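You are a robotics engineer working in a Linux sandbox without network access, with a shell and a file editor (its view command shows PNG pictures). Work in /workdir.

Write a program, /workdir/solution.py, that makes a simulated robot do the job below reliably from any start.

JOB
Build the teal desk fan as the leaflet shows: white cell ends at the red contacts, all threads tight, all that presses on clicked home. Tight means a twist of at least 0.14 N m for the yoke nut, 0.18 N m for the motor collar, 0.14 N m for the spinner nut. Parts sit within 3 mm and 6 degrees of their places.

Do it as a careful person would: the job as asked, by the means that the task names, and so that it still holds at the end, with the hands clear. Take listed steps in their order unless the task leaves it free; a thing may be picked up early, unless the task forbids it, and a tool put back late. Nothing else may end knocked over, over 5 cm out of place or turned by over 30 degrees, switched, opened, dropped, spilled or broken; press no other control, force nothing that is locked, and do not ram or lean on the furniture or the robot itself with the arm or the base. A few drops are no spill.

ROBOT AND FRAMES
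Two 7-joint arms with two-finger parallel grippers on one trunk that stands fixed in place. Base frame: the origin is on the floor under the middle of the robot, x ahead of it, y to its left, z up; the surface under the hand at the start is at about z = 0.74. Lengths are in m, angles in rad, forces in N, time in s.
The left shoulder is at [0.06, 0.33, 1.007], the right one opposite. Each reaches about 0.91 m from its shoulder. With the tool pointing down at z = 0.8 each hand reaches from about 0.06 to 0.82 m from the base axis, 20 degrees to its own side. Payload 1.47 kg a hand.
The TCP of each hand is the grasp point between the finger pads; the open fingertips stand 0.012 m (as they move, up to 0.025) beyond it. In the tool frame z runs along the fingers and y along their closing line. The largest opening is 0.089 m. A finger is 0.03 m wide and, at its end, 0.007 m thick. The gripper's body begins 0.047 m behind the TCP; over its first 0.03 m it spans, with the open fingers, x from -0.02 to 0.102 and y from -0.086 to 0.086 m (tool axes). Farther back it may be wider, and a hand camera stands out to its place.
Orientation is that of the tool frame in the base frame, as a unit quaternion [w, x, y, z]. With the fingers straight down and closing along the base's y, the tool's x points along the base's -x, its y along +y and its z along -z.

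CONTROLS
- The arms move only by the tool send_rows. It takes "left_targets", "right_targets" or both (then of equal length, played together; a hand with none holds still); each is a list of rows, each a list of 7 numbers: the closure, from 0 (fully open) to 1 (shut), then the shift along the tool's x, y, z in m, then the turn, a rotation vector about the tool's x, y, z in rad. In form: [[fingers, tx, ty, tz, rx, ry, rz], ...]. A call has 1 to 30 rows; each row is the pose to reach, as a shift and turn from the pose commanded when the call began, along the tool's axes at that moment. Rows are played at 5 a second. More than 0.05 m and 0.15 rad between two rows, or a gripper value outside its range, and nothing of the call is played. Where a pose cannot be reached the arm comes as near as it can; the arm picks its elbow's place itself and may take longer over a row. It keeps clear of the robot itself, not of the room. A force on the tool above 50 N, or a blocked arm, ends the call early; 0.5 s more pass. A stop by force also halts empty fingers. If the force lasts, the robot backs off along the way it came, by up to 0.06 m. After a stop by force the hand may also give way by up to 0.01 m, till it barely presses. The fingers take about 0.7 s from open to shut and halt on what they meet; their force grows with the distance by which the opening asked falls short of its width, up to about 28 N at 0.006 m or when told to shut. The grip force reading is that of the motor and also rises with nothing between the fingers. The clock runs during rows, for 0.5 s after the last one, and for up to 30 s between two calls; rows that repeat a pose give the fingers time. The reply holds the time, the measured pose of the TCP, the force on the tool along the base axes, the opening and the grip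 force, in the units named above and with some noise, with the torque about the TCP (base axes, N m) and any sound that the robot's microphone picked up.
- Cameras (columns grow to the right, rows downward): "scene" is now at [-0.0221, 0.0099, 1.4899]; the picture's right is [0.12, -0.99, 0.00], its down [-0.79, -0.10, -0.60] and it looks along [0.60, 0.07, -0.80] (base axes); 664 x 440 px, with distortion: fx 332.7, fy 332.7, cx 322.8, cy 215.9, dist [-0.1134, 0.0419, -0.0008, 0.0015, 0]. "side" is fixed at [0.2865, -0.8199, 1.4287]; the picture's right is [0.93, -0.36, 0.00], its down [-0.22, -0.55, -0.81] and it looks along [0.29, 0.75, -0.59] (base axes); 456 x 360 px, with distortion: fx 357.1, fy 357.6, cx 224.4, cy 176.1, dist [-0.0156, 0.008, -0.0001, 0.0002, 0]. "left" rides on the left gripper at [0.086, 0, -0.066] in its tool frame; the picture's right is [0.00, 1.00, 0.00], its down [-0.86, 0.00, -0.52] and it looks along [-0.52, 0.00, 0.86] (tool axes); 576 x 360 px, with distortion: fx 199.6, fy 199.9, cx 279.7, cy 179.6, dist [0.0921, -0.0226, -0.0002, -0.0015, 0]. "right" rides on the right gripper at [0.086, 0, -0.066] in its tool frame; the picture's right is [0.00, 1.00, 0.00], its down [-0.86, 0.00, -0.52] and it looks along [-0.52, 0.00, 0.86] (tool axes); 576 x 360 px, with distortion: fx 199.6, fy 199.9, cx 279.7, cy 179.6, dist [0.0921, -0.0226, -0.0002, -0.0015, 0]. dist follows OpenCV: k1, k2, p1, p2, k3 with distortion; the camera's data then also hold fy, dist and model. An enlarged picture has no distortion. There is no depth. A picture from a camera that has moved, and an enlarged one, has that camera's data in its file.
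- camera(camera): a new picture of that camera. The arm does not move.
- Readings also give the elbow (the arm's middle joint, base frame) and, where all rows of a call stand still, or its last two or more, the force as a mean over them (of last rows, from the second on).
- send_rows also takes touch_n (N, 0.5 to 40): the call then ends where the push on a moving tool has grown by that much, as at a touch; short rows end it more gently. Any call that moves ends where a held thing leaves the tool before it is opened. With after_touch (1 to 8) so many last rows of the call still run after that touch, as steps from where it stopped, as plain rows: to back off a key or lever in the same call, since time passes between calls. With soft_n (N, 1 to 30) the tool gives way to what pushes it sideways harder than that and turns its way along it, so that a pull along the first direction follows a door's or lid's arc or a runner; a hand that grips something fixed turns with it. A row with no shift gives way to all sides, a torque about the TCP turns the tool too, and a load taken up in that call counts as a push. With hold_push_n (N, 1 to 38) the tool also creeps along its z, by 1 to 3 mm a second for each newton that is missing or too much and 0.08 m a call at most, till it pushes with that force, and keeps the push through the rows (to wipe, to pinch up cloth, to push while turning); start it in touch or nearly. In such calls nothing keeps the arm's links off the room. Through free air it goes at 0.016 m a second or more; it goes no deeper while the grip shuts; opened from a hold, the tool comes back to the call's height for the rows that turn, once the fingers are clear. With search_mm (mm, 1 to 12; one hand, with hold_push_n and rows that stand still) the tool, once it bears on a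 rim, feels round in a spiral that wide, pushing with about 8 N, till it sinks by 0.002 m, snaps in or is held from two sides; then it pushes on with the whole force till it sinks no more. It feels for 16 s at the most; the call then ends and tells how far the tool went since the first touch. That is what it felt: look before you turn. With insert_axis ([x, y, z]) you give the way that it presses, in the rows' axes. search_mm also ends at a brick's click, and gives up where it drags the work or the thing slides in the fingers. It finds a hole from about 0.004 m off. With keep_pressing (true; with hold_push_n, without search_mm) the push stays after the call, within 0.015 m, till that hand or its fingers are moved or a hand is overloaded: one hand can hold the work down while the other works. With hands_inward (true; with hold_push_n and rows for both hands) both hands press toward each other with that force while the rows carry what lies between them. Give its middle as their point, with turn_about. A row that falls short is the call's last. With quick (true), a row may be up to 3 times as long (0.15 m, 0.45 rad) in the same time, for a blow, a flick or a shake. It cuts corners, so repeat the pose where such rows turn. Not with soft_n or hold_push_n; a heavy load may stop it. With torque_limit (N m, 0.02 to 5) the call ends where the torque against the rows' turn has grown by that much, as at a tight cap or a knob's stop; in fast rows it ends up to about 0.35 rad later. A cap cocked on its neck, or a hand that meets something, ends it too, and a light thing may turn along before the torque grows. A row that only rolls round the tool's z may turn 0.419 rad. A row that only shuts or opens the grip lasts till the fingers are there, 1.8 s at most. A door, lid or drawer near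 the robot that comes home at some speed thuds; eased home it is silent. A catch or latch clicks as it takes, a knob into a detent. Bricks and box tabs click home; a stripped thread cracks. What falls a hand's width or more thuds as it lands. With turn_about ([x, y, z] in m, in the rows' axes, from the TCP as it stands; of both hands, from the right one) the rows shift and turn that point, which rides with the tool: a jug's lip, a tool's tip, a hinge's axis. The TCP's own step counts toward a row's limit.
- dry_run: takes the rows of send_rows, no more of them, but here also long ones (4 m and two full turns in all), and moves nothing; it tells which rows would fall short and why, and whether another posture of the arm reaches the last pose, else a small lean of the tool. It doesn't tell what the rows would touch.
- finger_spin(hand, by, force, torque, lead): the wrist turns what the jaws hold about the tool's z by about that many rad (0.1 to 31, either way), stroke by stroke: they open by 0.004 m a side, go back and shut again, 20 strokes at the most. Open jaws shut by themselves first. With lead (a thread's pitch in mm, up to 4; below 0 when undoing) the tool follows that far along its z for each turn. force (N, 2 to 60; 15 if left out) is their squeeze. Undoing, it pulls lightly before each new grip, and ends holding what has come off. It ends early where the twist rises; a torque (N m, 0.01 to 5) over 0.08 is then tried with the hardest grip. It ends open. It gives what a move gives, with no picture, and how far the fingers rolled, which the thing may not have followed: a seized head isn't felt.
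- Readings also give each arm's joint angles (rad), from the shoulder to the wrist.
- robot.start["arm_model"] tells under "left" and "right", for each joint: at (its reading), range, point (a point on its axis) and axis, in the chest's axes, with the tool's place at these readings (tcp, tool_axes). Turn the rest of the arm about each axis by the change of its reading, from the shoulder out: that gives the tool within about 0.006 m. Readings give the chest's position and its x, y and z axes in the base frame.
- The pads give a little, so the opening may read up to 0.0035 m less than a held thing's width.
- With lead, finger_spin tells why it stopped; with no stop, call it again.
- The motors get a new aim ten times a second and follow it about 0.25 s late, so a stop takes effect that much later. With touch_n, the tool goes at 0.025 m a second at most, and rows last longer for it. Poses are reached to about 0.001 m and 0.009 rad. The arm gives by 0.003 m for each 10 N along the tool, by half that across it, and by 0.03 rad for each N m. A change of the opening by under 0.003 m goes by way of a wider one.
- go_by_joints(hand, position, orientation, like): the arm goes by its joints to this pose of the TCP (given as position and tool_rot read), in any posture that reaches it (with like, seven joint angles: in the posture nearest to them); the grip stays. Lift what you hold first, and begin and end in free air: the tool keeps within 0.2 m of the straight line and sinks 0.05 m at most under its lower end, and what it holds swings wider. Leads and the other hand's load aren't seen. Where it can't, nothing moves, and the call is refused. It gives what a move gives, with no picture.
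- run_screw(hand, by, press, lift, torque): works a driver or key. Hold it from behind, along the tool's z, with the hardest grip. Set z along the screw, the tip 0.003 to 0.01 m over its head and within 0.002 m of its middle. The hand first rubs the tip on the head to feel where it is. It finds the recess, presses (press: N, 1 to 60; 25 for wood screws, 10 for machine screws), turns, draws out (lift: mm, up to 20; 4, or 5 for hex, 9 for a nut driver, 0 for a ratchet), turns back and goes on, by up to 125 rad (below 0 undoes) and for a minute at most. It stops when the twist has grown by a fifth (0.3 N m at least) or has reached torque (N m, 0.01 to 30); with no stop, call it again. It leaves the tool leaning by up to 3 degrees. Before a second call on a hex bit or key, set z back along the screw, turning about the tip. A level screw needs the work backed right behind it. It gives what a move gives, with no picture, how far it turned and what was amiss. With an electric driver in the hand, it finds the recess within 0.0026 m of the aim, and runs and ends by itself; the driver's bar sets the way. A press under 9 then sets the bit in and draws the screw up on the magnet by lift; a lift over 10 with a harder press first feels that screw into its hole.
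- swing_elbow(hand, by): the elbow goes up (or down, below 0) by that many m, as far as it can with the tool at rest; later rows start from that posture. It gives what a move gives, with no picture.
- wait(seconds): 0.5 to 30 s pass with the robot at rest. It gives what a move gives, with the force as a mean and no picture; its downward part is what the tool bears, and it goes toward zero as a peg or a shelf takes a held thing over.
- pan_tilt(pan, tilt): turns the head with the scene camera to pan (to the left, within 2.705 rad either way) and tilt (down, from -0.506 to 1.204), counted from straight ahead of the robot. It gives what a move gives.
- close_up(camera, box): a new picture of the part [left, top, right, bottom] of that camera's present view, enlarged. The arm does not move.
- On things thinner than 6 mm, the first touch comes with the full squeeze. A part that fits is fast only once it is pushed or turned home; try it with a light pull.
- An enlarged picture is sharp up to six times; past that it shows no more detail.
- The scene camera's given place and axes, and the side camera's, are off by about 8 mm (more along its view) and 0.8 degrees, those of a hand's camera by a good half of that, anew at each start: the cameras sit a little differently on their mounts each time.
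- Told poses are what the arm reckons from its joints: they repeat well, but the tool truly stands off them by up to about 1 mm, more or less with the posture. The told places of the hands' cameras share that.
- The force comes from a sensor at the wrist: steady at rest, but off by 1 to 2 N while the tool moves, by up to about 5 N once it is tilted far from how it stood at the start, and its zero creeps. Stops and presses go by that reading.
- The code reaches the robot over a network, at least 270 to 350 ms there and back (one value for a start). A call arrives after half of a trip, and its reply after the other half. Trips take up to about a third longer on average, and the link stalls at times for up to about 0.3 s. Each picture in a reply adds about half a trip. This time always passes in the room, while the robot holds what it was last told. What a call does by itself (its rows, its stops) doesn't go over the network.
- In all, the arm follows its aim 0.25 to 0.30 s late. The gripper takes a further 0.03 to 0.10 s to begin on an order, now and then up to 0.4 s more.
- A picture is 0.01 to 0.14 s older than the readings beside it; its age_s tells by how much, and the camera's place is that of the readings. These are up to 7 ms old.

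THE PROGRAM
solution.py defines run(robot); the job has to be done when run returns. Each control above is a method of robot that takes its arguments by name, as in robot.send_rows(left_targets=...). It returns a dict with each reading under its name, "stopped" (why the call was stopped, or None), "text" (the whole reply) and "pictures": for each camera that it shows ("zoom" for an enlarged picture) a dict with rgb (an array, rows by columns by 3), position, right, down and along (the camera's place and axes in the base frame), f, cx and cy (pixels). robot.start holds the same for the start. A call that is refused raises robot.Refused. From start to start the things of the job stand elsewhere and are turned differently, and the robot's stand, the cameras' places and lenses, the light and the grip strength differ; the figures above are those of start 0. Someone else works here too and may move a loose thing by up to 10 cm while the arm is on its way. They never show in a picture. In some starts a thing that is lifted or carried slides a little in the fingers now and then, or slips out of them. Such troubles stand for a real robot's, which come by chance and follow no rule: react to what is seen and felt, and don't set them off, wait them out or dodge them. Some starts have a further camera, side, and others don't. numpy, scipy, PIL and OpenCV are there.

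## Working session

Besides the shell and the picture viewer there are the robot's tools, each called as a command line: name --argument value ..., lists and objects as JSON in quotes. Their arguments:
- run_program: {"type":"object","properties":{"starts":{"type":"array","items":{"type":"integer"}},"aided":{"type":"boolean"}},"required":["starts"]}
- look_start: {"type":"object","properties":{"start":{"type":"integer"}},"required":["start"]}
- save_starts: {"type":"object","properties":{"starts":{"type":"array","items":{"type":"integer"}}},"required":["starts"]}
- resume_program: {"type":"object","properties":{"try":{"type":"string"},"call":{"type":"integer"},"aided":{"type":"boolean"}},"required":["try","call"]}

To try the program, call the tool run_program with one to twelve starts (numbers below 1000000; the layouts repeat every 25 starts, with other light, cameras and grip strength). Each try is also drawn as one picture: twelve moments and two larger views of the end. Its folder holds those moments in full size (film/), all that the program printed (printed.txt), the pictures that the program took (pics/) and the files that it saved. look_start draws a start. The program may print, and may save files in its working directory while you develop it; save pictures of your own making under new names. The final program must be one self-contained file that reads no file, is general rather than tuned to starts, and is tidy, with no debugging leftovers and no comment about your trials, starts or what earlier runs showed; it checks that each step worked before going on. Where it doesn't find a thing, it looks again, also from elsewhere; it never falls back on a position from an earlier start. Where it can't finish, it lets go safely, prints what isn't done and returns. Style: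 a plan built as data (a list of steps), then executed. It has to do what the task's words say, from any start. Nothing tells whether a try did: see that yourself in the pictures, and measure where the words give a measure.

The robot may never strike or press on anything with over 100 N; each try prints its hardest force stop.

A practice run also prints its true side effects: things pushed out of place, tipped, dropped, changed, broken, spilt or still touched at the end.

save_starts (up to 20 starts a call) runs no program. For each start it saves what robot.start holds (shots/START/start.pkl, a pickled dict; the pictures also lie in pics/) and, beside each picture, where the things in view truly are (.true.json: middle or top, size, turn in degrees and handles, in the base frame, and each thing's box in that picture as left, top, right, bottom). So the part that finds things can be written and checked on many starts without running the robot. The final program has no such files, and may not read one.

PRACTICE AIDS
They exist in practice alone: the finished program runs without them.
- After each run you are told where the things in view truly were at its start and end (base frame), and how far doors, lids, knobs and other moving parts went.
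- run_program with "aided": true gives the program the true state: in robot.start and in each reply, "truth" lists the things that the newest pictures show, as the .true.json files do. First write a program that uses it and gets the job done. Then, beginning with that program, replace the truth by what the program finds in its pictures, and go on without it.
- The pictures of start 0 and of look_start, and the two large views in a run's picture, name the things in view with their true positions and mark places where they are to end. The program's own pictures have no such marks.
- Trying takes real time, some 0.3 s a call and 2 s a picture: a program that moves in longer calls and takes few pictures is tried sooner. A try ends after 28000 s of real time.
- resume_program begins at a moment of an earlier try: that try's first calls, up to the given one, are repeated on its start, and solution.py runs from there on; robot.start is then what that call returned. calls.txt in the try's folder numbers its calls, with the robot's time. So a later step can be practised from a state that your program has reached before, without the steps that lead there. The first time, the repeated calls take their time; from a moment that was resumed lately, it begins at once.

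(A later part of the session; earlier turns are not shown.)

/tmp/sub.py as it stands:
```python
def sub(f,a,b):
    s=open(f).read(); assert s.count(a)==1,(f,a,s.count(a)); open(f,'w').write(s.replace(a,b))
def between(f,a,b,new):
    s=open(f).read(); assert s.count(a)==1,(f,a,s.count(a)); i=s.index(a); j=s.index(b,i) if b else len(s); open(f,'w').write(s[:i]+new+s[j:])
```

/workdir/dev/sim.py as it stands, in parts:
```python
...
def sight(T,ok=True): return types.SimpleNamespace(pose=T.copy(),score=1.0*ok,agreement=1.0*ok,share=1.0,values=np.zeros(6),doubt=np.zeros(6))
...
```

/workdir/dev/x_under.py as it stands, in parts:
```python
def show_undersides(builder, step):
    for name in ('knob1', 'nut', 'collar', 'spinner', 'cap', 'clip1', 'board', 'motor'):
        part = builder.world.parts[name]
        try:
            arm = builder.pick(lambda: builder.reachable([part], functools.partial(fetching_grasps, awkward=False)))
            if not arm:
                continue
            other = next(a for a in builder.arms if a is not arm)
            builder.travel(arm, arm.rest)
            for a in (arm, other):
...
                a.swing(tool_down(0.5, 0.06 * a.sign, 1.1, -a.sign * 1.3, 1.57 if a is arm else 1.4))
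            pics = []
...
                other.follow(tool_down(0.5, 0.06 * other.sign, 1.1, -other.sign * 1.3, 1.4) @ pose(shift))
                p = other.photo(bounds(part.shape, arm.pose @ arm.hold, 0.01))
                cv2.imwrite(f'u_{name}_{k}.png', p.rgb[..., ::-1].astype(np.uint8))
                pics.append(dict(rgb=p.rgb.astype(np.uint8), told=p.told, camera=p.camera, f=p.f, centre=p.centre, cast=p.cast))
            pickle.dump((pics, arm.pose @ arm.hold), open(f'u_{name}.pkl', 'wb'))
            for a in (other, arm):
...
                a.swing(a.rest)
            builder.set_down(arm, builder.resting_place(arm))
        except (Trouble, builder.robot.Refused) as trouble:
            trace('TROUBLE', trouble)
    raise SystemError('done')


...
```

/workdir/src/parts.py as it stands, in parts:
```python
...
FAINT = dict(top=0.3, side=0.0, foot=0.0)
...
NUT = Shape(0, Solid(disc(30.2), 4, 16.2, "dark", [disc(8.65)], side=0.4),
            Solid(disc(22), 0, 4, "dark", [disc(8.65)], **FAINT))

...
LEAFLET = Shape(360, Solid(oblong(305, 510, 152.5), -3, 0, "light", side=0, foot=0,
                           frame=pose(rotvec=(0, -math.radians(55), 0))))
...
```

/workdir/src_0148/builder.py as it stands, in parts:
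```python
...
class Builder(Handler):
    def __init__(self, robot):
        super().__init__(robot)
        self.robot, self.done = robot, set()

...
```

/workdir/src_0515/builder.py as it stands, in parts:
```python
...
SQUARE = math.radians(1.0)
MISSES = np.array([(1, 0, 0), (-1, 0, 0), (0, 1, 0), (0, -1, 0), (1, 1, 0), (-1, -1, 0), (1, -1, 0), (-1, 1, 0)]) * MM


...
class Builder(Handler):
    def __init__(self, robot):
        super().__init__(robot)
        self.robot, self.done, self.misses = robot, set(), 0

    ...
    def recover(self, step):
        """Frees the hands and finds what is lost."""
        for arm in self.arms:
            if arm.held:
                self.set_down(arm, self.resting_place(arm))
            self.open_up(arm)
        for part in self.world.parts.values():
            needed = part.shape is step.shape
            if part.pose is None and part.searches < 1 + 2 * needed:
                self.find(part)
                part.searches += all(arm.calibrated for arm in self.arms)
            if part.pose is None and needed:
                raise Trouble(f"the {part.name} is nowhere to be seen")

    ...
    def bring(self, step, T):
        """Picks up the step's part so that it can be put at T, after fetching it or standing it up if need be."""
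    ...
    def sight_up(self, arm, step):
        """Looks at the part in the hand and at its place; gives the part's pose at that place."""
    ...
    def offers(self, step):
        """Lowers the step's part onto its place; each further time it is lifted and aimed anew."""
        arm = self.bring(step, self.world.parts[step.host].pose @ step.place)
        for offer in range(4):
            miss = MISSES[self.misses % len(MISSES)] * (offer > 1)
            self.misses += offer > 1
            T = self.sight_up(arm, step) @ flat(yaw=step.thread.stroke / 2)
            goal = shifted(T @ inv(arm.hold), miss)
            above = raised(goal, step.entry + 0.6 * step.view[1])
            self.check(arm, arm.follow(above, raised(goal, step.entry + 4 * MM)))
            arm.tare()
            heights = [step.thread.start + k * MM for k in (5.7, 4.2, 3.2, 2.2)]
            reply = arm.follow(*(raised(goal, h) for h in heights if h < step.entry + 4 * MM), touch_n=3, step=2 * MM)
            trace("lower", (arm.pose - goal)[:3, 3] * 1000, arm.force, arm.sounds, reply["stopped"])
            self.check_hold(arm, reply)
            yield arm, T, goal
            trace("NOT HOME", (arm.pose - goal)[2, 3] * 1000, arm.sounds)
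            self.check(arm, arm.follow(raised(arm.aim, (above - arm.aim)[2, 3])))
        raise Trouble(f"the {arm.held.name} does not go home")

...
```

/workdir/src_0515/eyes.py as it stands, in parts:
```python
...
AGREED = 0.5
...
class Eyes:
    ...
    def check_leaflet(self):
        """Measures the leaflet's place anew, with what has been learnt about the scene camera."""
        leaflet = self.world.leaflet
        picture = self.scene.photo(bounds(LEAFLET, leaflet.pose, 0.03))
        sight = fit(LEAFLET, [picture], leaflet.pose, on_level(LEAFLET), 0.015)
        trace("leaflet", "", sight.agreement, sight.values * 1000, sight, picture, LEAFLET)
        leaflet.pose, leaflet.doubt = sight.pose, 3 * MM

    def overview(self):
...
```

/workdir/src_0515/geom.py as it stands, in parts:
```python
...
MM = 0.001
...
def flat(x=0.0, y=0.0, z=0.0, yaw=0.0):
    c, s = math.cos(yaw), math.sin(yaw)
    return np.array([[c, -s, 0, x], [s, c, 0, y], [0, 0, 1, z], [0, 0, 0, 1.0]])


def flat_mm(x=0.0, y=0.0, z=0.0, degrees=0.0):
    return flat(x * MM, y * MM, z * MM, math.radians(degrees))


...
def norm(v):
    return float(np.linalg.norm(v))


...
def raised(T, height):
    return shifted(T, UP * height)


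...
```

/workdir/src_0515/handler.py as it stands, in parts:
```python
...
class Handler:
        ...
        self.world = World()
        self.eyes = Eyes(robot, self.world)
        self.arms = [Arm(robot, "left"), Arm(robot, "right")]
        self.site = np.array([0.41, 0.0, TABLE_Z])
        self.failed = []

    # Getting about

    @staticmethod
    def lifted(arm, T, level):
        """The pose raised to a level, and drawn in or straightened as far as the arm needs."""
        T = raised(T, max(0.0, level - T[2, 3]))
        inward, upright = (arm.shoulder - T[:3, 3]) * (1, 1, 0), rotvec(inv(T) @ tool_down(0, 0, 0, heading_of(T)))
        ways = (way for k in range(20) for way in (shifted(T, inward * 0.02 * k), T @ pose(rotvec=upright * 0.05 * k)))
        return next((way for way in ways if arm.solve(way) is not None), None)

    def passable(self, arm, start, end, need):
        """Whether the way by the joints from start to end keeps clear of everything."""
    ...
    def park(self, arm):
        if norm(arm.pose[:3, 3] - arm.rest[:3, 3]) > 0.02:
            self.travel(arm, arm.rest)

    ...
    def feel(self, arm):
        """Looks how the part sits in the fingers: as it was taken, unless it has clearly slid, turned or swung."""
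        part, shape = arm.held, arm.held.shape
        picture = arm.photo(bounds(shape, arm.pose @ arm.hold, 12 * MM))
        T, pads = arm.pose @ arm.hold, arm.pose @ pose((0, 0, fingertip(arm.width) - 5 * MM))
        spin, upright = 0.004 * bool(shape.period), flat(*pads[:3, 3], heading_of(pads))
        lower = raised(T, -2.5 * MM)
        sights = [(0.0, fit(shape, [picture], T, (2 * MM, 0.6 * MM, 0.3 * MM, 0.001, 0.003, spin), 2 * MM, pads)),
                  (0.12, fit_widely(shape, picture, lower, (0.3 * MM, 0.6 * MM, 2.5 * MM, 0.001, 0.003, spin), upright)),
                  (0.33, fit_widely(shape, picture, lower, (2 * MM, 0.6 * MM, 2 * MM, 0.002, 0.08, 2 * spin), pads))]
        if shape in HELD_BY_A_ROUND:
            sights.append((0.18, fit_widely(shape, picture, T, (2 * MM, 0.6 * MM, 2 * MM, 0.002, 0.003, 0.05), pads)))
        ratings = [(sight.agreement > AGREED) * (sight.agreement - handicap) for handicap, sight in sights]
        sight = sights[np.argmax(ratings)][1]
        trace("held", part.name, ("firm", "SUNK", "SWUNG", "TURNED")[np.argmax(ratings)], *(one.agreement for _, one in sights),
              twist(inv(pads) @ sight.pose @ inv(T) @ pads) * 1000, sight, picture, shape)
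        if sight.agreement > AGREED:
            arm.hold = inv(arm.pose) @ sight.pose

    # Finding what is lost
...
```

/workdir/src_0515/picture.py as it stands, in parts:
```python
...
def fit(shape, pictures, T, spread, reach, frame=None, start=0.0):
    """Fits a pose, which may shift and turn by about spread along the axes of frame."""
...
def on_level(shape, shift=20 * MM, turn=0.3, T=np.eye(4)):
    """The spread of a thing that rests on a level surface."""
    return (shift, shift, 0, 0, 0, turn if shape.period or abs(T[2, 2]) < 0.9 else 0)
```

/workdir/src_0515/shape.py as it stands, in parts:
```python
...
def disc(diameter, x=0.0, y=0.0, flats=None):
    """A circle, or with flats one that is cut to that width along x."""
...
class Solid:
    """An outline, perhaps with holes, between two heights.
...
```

```bash
cd /workdir/dev; cat hooks.py ck.py build.py sub.py x_drop.py; ls; ls /workdir/runs | tail -30
```

```text
# ---- development only ----
import os, pickle, time, json, traceback
np.set_printoptions(precision=2, suppress=True, linewidth=200)
DEV = dict(calls=0, clock=0.0, n=0, t0=time.time())
CONFIG = __CONFIG__
LOG = open('log.txt', 'w')


def trace(*a):
    pic = next((x for x in a if isinstance(x, Picture)), None)
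    sight = next((x for x in a if isinstance(x, Fit)), None)
    shape = next((x for x in a if isinstance(x, Shape)), None)
    tag = ''
    if a[0] == 'VIEWS':
        DEV['n'] += 1
        tag = f"#{DEV['n']}"
        os.makedirs('fits', exist_ok=True)
        for k, p in enumerate(a[-1]):
            cv2.imwrite(f"fits/{DEV['n']:03d}_views_{a[1]}_{k}.jpg", p.rgb[..., ::-1].astype(np.uint8))
        Saver(open(f"fits/{DEV['n']:03d}_views.pkl", 'wb')).dump(
            (DEV['builder'].world, a[1:4], [dict(rgb=p.rgb.astype(np.uint8), told=p.told, camera=p.camera, f=p.f, centre=p.centre, cast=p.cast,
                                                 fingers=inv(p.screens[0][1])) for p in a[-1]]))
        a = a[:-1]
    if pic is not None and sight is not None and a[0] != 'seen':
        DEV['n'] += 1
        tag = f"#{DEV['n']}"
        os.makedirs('fits', exist_ok=True)
        im = cv2.resize(pic.rgb[..., ::-1].astype(np.uint8), None, fx=1.5, fy=1.5, interpolation=cv2.INTER_CUBIC)
        view = sight.views[0]
        to_camera = inv(pic.camera) @ sight.pose
        if len(view.points):
            good = (np.abs(view.misses(to_camera)) < 1.5 * max(1, 0.25 * MM / view.grain)) & (view.weight > 0)
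            for p, ok in zip(pic.pixels(apply(to_camera, view.points)), good):
                q = ((p + 0.5) * 1.5 - 0.5) * 16
                cv2.circle(im, (int(q[0]), int(q[1])), 12, (0, 255, 255) if ok else (255, 0, 255), -1, cv2.LINE_AA, 4)
        cv2.putText(im, f'{tag} {a[0]} {a[1]}', (4, 16), 0, 0.55, (0, 255, 255), 1)
        cv2.imwrite(f"fits/{DEV['n']:03d}_{a[0]}_{a[1]}.jpg", im, [1, 92])
        names = {v: k for k, v in globals().items() if isinstance(v, Shape)}
        pickle.dump(dict(rgb=pic.rgb.astype(np.uint8), told=pic.told, camera=pic.camera, f=pic.f, centre=pic.centre, cast=pic.cast,
                         pose=sight.pose, shape=names.get(shape), call=DEV['calls'],
                         screens=[(next((n for s, n in names.items() if s.solids is solids), None), inv(b)) for solids, b in pic.screens],
                         arms=[(x.pose, x.gap) for x in DEV['builder'].arms]),
                    open(f"fits/{DEV['n']:03d}.pkl", 'wb'))
    words = [f'{x:.2f}' if isinstance(x, float) else str(x) for x in a if not isinstance(x, (Picture, Fit, Shape))]
    LOG.write(f"[{DEV['calls']} {DEV['clock']:.0f}s] {' '.join(words)} {tag}\n")
    LOG.flush()


class Counted:
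    def __init__(self, robot):
        self.robot, self.Refused = robot, robot.Refused
        self.start = robot.start

    def __getattr__(self, name):
        def call(**kw):
            DEV['calls'] += 1
            reply = getattr(self.robot, name)(**kw)
            DEV['clock'] = reply.get('clock', DEV['clock'])
            DEV['reply'] = reply
            with open('replies.txt', 'a') as f:
                f.write(f"[{DEV['calls']}] {name} {({k: v for k, v in kw.items() if 'targets' not in k})} {[(len(v), np.round(v[-1], 4).tolist()) for k, v in kw.items() if 'targets' in k]}\n{reply['text']}\n")
            if reply.get('truth'):
                DEV['truth'] = reply['truth']
            return reply
        return call


class Saver(pickle.Pickler):
    def persistent_id(self, x):
        if isinstance(x, Counted):
            return 'robot'
        if isinstance(x, Shape):
            return next(k for k, v in globals().items() if v is x)
        if isinstance(x, Step):
            return str(PLAN.index(x))
        if isinstance(x, type) and globals().get(x.__name__) is x:
            return x.__name__
        return None


class Loader(pickle.Unpickler):
    def persistent_load(self, k):
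        return DEV['robot'] if k == 'robot' else PLAN[int(k)] if k.isdigit() else globals()[k]


def checkpoint(builder, number):
    view = builder.eyes.survey_view
    if view is not None:
        view.rgb = view.smooth = view.taken = None
        view.clues, view.screens = {}, []
    Saver(open(f'ck_{number}.pkl', 'wb')).dump((builder.__dict__, number, DEV['calls']))
    trace('CHECKPOINT', number, 'call', DEV['calls'], 'real', round(time.time() - DEV['t0']))


_init, _carry_out, _clear = Builder.__init__, Builder.carry_out, Builder.clear_hands


def dev_init(builder, robot):
    _init(builder, robot)
    DEV['builder'], DEV['first'] = builder, 0
    if CONFIG.get('resume'):
        state, DEV['first'], DEV['calls'] = Loader(open(CONFIG['resume'], 'rb')).load()
        builder.__dict__.update(state)
        DEV['first'] = CONFIG.get('first', DEV['first'])


def dev_carry_out(builder, step):
    number = PLAN.index(step)
    if number < DEV['first']:
        return True
    checkpoint(builder, number)
    if number >= CONFIG.get('until', 99):
        return False
    trace('=== STEP', number, step.title)
    return _carry_out(builder, step)


Builder.__init__, Builder.carry_out = dev_init, dev_carry_out
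_run = run


def run(robot):
    DEV['robot'] = Counted(robot)
    if CONFIG.get('resume'):
        DEV['robot'].start = pickle.load(open('/workdir/shots/0/start.pkl', 'rb'))
    try:
        _run(DEV['robot'])
    except Exception:
        print(traceback.format_exc()[-1200:])
    checkpoint(DEV['builder'], 99)
    print('calls', DEV['calls'], 'real', round(time.time() - DEV['t0']), 'cpu', round(time.process_time()))
import sys,os,pickle
sys.path.insert(0,'/workdir/dev')
FILES=('geom','shape','parts','picture','detect','arm','world','eyes','grips','handler','builder')
os.makedirs('/tmp/ck',exist_ok=True); os.chdir('/tmp/ck')
for f in FILES: exec(compile(open(f'/workdir/src/{f}.py').read(),f'/workdir/src/{f}.py','exec'))
exec(open('/workdir/dev/hooks.py').read().replace('__CONFIG__','{}'))
from show import mont,lab
def trace(*a): print(*[round(x,3) if isinstance(x,float) else x for x in a if not isinstance(x,(Fit,Picture,Shape))])
def load(path):
    DEV['robot']=None
    b=Builder.__new__(Builder)
    b.__dict__.update(Loader(open('/workdir/runs/'+path,'rb')).load()[0]); DEV['builder']=b
    return b
def loadfit(path):
    d=pickle.load(open('/workdir/runs/'+path,'rb'))
    t=d['told']
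    p=Picture(dict(rgb=d['rgb'],position=t[:3,3],right=t[:3,0],down=t[:3,1],along=t[:3,2],f=d['f'],cx=d['centre'][0],cy=d['centre'][1]),inv(t)@d['camera'],d['cast'])
    for n,T in d['screens']:
        if n: p.screen(globals()[n],T)
        else: p.screen(fingers_shape(round(min(d['arms'],key=lambda a:norm(a[0][:3,3]-T[:3,3]))[1],3)),T)
    return p,d
def draw(im,pic,shape,T,col=(0,255,255),k=1,off=(0,0)):
    ev=EdgeView(shape,pic,inv(pic.camera)@T)
    for p in pic.project(apply(T,ev.points)):
        q=((p-off+0.5)*k-0.5)*16; cv2.circle(im,(int(q[0]),int(q[1])),10,col,-1,cv2.LINE_AA,4)
import sys,re,ast
# build.py [resume=path] [until=N] [extra=file] | final
FILES=('geom','shape','parts','picture','detect','arm','world','eyes','grips','handler','builder')
src=''.join(open(f'/workdir/src/{f}.py').read() for f in FILES)
if sys.argv[1:]==['final']:
    lines=src.split('\n'); drop=set()
    for node in ast.walk(ast.parse(src)):
        if isinstance(node,ast.Expr) and isinstance(node.value,ast.Call) and getattr(node.value.func,'id','')=='trace':
            drop|=set(range(node.lineno-1,node.end_lineno))
    src='\n'.join(l for i,l in enumerate(lines) if i not in drop)
    src=re.sub(r'\n{4,}','\n\n\n',src)
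    assert 'trace' not in src and 'CONFIG' not in src
else:
    cfg={k:(int(v) if v.isdigit() else v) for k,v in (a.split('=') for a in sys.argv[1:])}
    if 'resume' in cfg: cfg['resume']='/workdir/runs/'+cfg['resume']
    src+=open('/workdir/dev/hooks.py').read().replace('__CONFIG__',repr(cfg))
    if 'extra' in cfg: src+=open('/workdir/dev/'+cfg['extra']).read()
compile(src,'solution.py','exec')
open('/workdir/solution.py','w').write(src)
def sub(f,a,b):
    s=open(f).read(); assert s.count(a)==1,(f,a,s.count(a)); open(f,'w').write(s.replace(a,b))
def between(f,a,b,new):
    s=open(f).read(); assert s.count(a)==1,(f,a,s.count(a)); i=s.index(a); j=s.index(b,i) if b else len(s); open(f,'w').write(s[:i]+new+s[j:])


# drop injection (development only)
DROPS = {51: (2, 3, 4, 5, 6), 54: (8, 9, 11, 13, 14), 56: (15, 16, 17, 18), 59: (7, 10, 12, 20, 21), 60: (6, 9, 14, 15, 18, 21)}
START = int(os.getcwd().split('start')[-1])
DROPPED = set()
_sight_up = Builder.sight_up


def dropping_sight_up(builder, arm, step):
    number = PLAN.index(step)
    if number not in DROPS.get(START, ()) or number in DROPPED:
        return _sight_up(builder, arm, step)
    DROPPED.add(number)
    rng = np.random.default_rng(START * 100 + number)
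    host = builder.world.parts[step.host]
    like = builder.placings(arm, step, arm.hold, arm.width, host.pose @ step.place)[0][1]
    view = like @ inv(arm.hold) @ pose((-step.view[0], 0, -step.entry - step.view[1]))
    back = (arm.pose - view)[:3, 3] * (1, 1, 0)
    far = rng.uniform(0, 0.05)
    T = shifted(view, back / norm(back) * far + UP * rng.uniform(0, 0.01))
    while builder.room_now(arm, T) < 0.01:
        T = raised(T, 0.005)
    builder.travel(arm, T)
    trace('INJECTED DROP', arm.held.name, far, (arm.pose @ arm.hold - host.pose @ step.place)[:3, 3] * 1000)
    arm.follow(min(OPEN, arm.width + 0.008), arm.aim, arm.aim)
    builder.check_hold(arm, dict(stopped='left the tool'))


Builder.sight_up = dropping_sight_up
base.py
build.py
cal3.pkl
calls.py
chroma.py
ck.py
d1.py
d2.py
d3.py
d4.py
hooks.py
kin.py
lay.py
layouts.pkl
leaf.py
lib.py
meas.py
mklay.py
mont.py
px.py
rect.py
rep.py
room.py
servo.py
show.py
sim.py
sim2.py
sub.py
t.py
tab.py
tcal.py
tdet.py
theld.py
tik.py
tsurvey.py
tune.py
x1.py
x2.py
x_drop.py
x_hand.py
x_map.py
x_reach.py
x_under.py
xlib.py
021_start33
021_start37
021_start43
022_start0
023_start0
024_start34
024_start38
024_start39
024_start40
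024_start41
024_start42
024_start44
024_start45
024_start46
024_start47
024_start48
024_start49
025_start51
025_start53
025_start54
025_start56
025_start58
025_start59
025_start60
025_start62
025_start71
025_start72
026_start62
027_start62
028_start62
```

```bash
cd /workdir/src; cat > /tmp/e1.py <<'EOF'
from sub import *
sub('builder.py', '''MISSES = np.array([(1, 0, 0), (-1, 0, 0), (0, 1, 0), (0, -1, 0), (1, 1, 0), (-1, -1, 0), (1, -1, 0), (-1, 1, 0)]) * MM
''', '''MISSES = [flat_mm(1.3 * x, 1.3 * y) for x, y in ((0, 0), (-1, 0), (1, 0), (-2, 0), (0, 1), (0, -1), (2, 0))]
''')
sub('builder.py', "self.robot, self.done, self.misses = robot, set(), 0", "self.robot, self.done = robot, set()")
between('builder.py', '''        """Lowers the step's part onto its place; each''', '''            above = raised(goal, step.entry''', '''        """Lowers the step's part onto its place; each further time it is lifted and aimed a little differently."""
        arm, tried = self.bring(step, self.world.parts[step.host].pose @ step.place), []
        for _ in MISSES:
            T = self.sight_up(arm, step) @ flat(yaw=step.thread.stroke / 2)
            goal = max((T @ inv(arm.hold) @ miss for miss in MISSES),
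                       key=lambda aim: min([0.9 * MM] + [norm((aim - other)[:3, 3]) for other in tried]))
            tried.append(goal)
''')
sub('eyes.py', '''        leaflet.pose, leaflet.doubt = sight.pose, 3 * MM
''', '''        if sight.agreement > AGREED:
            leaflet.pose, leaflet.doubt = sight.pose, 3 * MM
''')
sub('handler.py', '''        if not arm:
            self.eyes.check_leaflet()
''', '''        if not arm:
            self.park_both()
            self.eyes.check_leaflet()
''')
sub('handler.py', '''    @staticmethod
    def check_hold(''', '''    def park_both(self):
        for arm in self.arms:
            self.park(arm)

    @staticmethod
    def check_hold(''')
sub('handler.py', '''        for arm in self.arms:
            self.park(arm)
        sights =''', '''        self.park_both()
        sights =''')
sub('builder.py', '''        for arm in self.arms:
            self.park(arm)
        picture = self.eyes.scene''', '''        self.park_both()
        picture = self.eyes.scene''')
sub('parts.py', "Solid(disc(22), 0, 4, \"dark\", [disc(8.65)], **FAINT))", "Solid(disc(18), 0, 4, None, [disc(10.6)], **FAINT))")
EOF
PYTHONPATH=../dev python /tmp/e1.py; ls /workdir/runs/028_start62/ /workdir/runs/028_start62/fits | head -70; cat ../dev/x_under.py; grep -h "leaflet" /workdir/runs/02[45]*/log.txt | head -20
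```

```text
/workdir/runs/028_start62/:
calls.txt
ck_0.pkl
ck_1.pkl
ck_2.pkl
ck_99.pkl
film
film.png
fits
log.txt
pics
printed.txt
replies.txt
solution.py
u_board.pkl
u_board_0.png
u_board_1.png
u_board_2.png
u_clip1.pkl
u_clip1_0.png
u_clip1_1.png
u_clip1_2.png
u_collar.pkl
u_collar_0.png
u_collar_1.png
u_collar_2.png
u_knob1.pkl
u_knob1_0.png
u_knob1_1.png
u_knob1_2.png
u_motor.pkl
u_motor_0.png
u_motor_1.png
u_motor_2.png
u_nut.pkl
u_nut_0.png
u_nut_1.png
u_nut_2.png
u_spinner.pkl
u_spinner_0.png
u_spinner_1.png
u_spinner_2.png

/workdir/runs/028_start62/fits:
001_views.pkl
002_views.pkl
003_views.pkl
004_views.pkl
005_views.pkl
006_views.pkl
007_views.pkl
008_views.pkl
009_views.pkl
010_views.pkl
011_views.pkl
012_views.pkl
013_views.pkl
014_views.pkl
015_views.pkl
016_views.pkl
017_views.pkl
018_views.pkl
019_views.pkl
020_views.pkl
021_views.pkl
022_views.pkl
023_views.pkl
024_views.pkl
025_views.pkl
026_views.pkl


def show_undersides(builder, step):
    for name in ('knob1', 'nut', 'collar', 'spinner', 'cap', 'clip1', 'board', 'motor'):
        part = builder.world.parts[name]
        try:
            arm = builder.pick(lambda: builder.reachable([part], functools.partial(fetching_grasps, awkward=False)))
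            if not arm:
                continue
            other = next(a for a in builder.arms if a is not arm)
            builder.travel(arm, arm.rest)
            for a in (arm, other):
                a.swing(tool_down(0.45, 0.20 * a.sign, 1.1, -a.sign * 1.3, 0.8))
                a.swing(tool_down(0.5, 0.06 * a.sign, 1.1, -a.sign * 1.3, 1.57 if a is arm else 1.4))
            pics = []
            for k, shift in enumerate(((0, 0, 0), (-0.05, 0.05, 0), (-0.05, -0.05, 0))):
                other.follow(tool_down(0.5, 0.06 * other.sign, 1.1, -other.sign * 1.3, 1.4) @ pose(shift))
                p = other.photo(bounds(part.shape, arm.pose @ arm.hold, 0.01))
                cv2.imwrite(f'u_{name}_{k}.png', p.rgb[..., ::-1].astype(np.uint8))
                pics.append(dict(rgb=p.rgb.astype(np.uint8), told=p.told, camera=p.camera, f=p.f, centre=p.centre, cast=p.cast))
            pickle.dump((pics, arm.pose @ arm.hold), open(f'u_{name}.pkl', 'wb'))
            for a in (other, arm):
                a.swing(tool_down(0.45, 0.20 * a.sign, 1.1, -a.sign * 1.3, 0.8))
                a.swing(a.rest)
            builder.set_down(arm, builder.resting_place(arm))
        except (Trouble, builder.robot.Refused) as trouble:
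            trace('TROUBLE', trouble)
    raise SystemError('done')


Builder.put_in = show_undersides
[255 401s] leaflet  0.50 [-14.84   0.96   0.     0.     0.     6.7 ] #74
[288 451s] leaflet  0.59 [ -6.54  -0.25   0.     0.     0.   -30.88] #82
[325 511s] leaflet  0.59 [-0.07 -0.12  0.    0.    0.   -0.14] #94
[336 534s] leaflet  0.59 [ 0.01  0.    0.    0.    0.   -0.02] #98
[372 602s] leaflet  0.51 [ 0.38 -0.21  0.    0.    0.   -3.07] #113
[401 658s] leaflet  0.52 [-0.04 -0.01  0.    0.    0.    0.1 ] #123
[441 729s] leaflet  0.49 [ 0.34  0.11  0.    0.    0.   -0.63] #138
[470 790s] leaflet  0.49 [0.   0.01 0.   0.   0.   0.01] #146
[503 858s] leaflet  0.49 [-0.   -0.01  0.    0.    0.   -0.01] #153
[544 925s] leaflet  0.49 [-0.   -0.    0.    0.    0.   -0.01] #168
[537 877s] leaflet  0.34 [-12.98   0.95   0.     0.     0.    20.7 ] #126
[538 877s] leaflet  0.53 [ -4.66   1.43   0.     0.     0.   -28.55] #127
[539 877s] leaflet  0.52 [ 0.21 -0.43  0.    0.    0.   -0.42] #128
[540 877s] leaflet  0.52 [ 0.   -1.94  0.    0.    0.    0.04] #129
[541 877s] leaflet  0.52 [ 0.   -0.67  0.    0.    0.    0.18] #130
[542 877s] leaflet  0.53 [-0.06  0.02  0.    0.    0.   -0.43] #131
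[543 877s] leaflet  0.53 [-0.   -0.08  0.    0.    0.   -0.04] #132
[544 877s] leaflet  0.52 [ 0.   -0.02  0.    0.    0.   -0.09] #133
[545 877s] leaflet  0.53 [-0.    0.03  0.    0.    0.    0.03] #134
[148 243s] leaflet  0.19 [16.38 -5.67  0.    0.    0.   32.43] #41
```

```bash
cd /workdir/src; cat > /tmp/e2.py <<'EOF'
from sub import *
sub('eyes.py', '''        sight = fit(LEAFLET, [picture], leaflet.pose, on_level(LEAFLET), 0.015)
''', '''        sight = fit(LEAFLET, [picture], leaflet.pose, on_level(LEAFLET), 0.02)
        sight = fit(LEAFLET, [picture], sight.pose, on_level(LEAFLET), 0.012)
''')
sub('eyes.py', '''        if sight.agreement > AGREED:
            leaflet.pose''', '''        if sight.agreement > AGREED - 0.05:
            leaflet.pose''')
EOF
PYTHONPATH=../dev python /tmp/e2.py; cd /workdir/runs; for r in 025_start53 025_start56 025_start59 025_start60 025_start54 025_start51; do echo == $r; grep -E "VIEWS|INJECTED" $r/log.txt | cut -c1-120 | head -24; done; ls 025_start53
```

```text
== 025_start53
[64 131s] VIEWS base [ 0.49 -0.04  0.74] 0.12 #24
[69 164s] VIEWS base [0.35 0.   0.74] 0.12 #29
[73 176s] VIEWS base [0.71 0.19 0.74] 0.12 #34
[77 191s] VIEWS base [0.57 0.47 0.74] 0.12 #39
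[82 219s] VIEWS base [ 0.8  -0.36  0.74] 0.12 #44
[87 229s] VIEWS base [0.77 0.41 0.74] 0.12 #48
[92 245s] VIEWS base [ 0.29 -0.01  0.74] 0.12 #50
[96 261s] VIEWS base [0.29 0.16 0.74] 0.12 #55
[101 269s] VIEWS base [ 0.29 -0.18  0.74] 0.12 #59
[105 280s] VIEWS base [0.46 0.16 0.74] 0.12 #64
[110 294s] VIEWS base [ 0.46 -0.18  0.74] 0.12 #69
[114 307s] VIEWS base [ 0.63 -0.01  0.74] 0.12 #74
[119 322s] VIEWS base [0.63 0.16 0.74] 0.12 #79
[124 339s] VIEWS base [0.29 0.33 0.74] 0.12 #84
[128 350s] VIEWS base [ 0.63 -0.18  0.74] 0.12 #89
[133 364s] VIEWS base [0.46 0.33 0.74] 0.12 #94
[137 376s] VIEWS base [ 0.29 -0.35  0.74] 0.12 #99
[142 384s] VIEWS base [ 0.46 -0.35  0.74] 0.12 #103
[147 399s] VIEWS base [0.63 0.33 0.74] 0.12 #108
[152 415s] VIEWS base [ 0.63 -0.35  0.74] 0.12 #113
[156 426s] VIEWS base [ 0.8  -0.01  0.74] 0.12 #118
[161 441s] VIEWS base [0.8  0.16 0.74] 0.12 #123
[166 458s] VIEWS base [ 0.8  -0.18  0.74] 0.12 #128
[170 468s] VIEWS base [0.29 0.5  0.74] 0.12 #133
== 025_start56
[519 844s] INJECTED DROP motor 0.04 [ 33.78 -12.31  64.2 ] 
[528 849s] VIEWS motor [ 0.97 -0.17  0.74] 0.06 #114
[532 866s] VIEWS motor [ 0.87 -0.16  0.74] 0.06 #115
[536 877s] VIEWS motor [ 0.36 -0.01  0.74] 0.12 #120
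== 025_start59
[185 316s] INJECTED DROP shell 0.02 [-72.36   5.76  67.64] 
[198 330s] VIEWS shell [0.34 0.1  0.74] 0.12 #48
[299 492s] INJECTED DROP yoke 0.05 [ 29.01 -39.71  57.6 ] 
[312 510s] VIEWS yoke [0.46 0.06 0.74] 0.13 #79
== 025_start60
[182 305s] INJECTED DROP board 0.04 [ 16.32 -30.79  46.3 ] 
[195 323s] VIEWS board [ 0.82 -0.53  0.74] 0.07 #55
[200 342s] VIEWS board [0.34 0.03 0.74] 0.12 #57
[220 404s] VIEWS board [ 0.82 -0.57  0.74] 0.07 #65
[225 412s] VIEWS board [0.3  0.05 0.74] 0.12 #69
[238 454s] VIEWS board [ 0.82 -0.57  0.74] 0.07 #75
[243 462s] VIEWS board [0.31 0.03 0.74] 0.12 #79
[256 501s] VIEWS board [ 0.82 -0.57  0.74] 0.07 #85
[261 509s] VIEWS board [ 0.78 -0.37  0.74] 0.07 #89
[266 548s] VIEWS board [0.31 0.03 0.74] 0.12 #94
== 025_start54
[197 322s] INJECTED DROP knob2 0.04 [ 21.38 -35.07  50.2 ] 
[210 339s] VIEWS knob2 [ 0.84 -0.25  0.74] 0.04 #54
[214 343s] VIEWS knob2 [ 0.82 -0.52  0.74] 0.04 #59
[218 347s] VIEWS knob2 [ 0.82 -0.42  0.74] 0.04 #60
[287 451s] VIEWS knob2 [ 0.56 -0.36  0.74] 0.04 #79
[319 505s] VIEWS knob2 [ 0.82 -0.42  0.74] 0.04 #88
[324 511s] VIEWS knob2 [ 0.71 -0.39  0.74] 0.04 #89
[371 602s] VIEWS knob2 [ 0.64 -0.35  0.74] 0.04 #107
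[400 658s] VIEWS knob2 [ 0.67 -0.4   0.74] 0.04 #118
[428 715s] VIEWS knob2 [ 0.82 -0.42  0.74] 0.04 #128
[432 719s] VIEWS knob2 [ 0.82 -0.52  0.74] 0.04 #129
[436 724s] VIEWS knob2 [ 0.67 -0.44  0.74] 0.12 #130
[440 729s] VIEWS knob2 [ 0.36 -0.49  0.74] 0.12 #131
[469 790s] VIEWS knob2 [ 0.69 -0.33  0.74] 0.04 #143
[502 858s] VIEWS knob2 [ 0.67 -0.41  0.74] 0.04 #151
[531 910s] VIEWS knob2 [ 0.82 -0.42  0.74] 0.04 #158
[535 914s] VIEWS knob2 [ 0.82 -0.52  0.74] 0.04 #159
[539 920s] VIEWS knob2 [ 0.67 -0.44  0.74] 0.12 #160
[543 925s] VIEWS knob2 [ 0.36 -0.49  0.74] 0.12 #161
== 025_start51
[51 119s] INJECTED DROP weight1 0.05 [-49.76  -5.2   38.8 ] 
[64 136s] VIEWS weight1 [ 0.67 -0.41  0.74] 0.06 #20
[77 161s] VIEWS weight2 [ 0.71 -0.49  0.74] 0.06 #29
[97 193s] VIEWS weight2 [ 0.58 -0.45  0.74] 0.06 #35
calls.txt
ck_0.pkl
ck_1.pkl
ck_99.pkl
film
film.png
fits
log.txt
pics
printed.txt
replies.txt
solution.py
```

```bash
cd /workdir/runs; python ../dev/mont.py /tmp/m.jpg 4 0.62 025_start53/fits/024_views_base_0.jpg 025_start53/fits/024_views_base_1.jpg 025_start56/fits/120_views_motor_0.jpg 025_start59/fits/048_views_shell_0.jpg 025_start59/fits/079_views_yoke_0.jpg 025_start60/fits/057_views_board_0.jpg 025_start60/fits/069_views_board_0.jpg 025_start60/fits/094_views_board_0.jpg; cat ../dev/mont.py; grep -c . 025_start53/replies.txt; grep -m3 -i "truth" 025_start53/replies.txt | cut -c1-300
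```

```text
import sys,cv2,numpy as np
# usage: mont.py out cols scale files...
out,cols,scale=sys.argv[1],int(sys.argv[2]),float(sys.argv[3])
ims=[cv2.imread(f) for f in sys.argv[4:]]
names=[f.split('/')[-1][:-4] for f in sys.argv[4:]]
ims=[cv2.resize(i,None,fx=scale,fy=scale,interpolation=cv2.INTER_AREA if scale<1 else cv2.INTER_CUBIC) for i in ims]
h=max(i.shape[0] for i in ims);w=max(i.shape[1] for i in ims)
rows=(len(ims)+cols-1)//cols
M=np.zeros((rows*h,cols*w,3),np.uint8)
for k,i in enumerate(ims):
    i=i.copy();cv2.putText(i,names[k],(3,12),0,0.4,(0,255,255),1)
    M[k//cols*h:k//cols*h+i.shape[0],k%cols*w:k%cols*w+i.shape[1]]=i
cv2.imwrite(out,M)
6636
```

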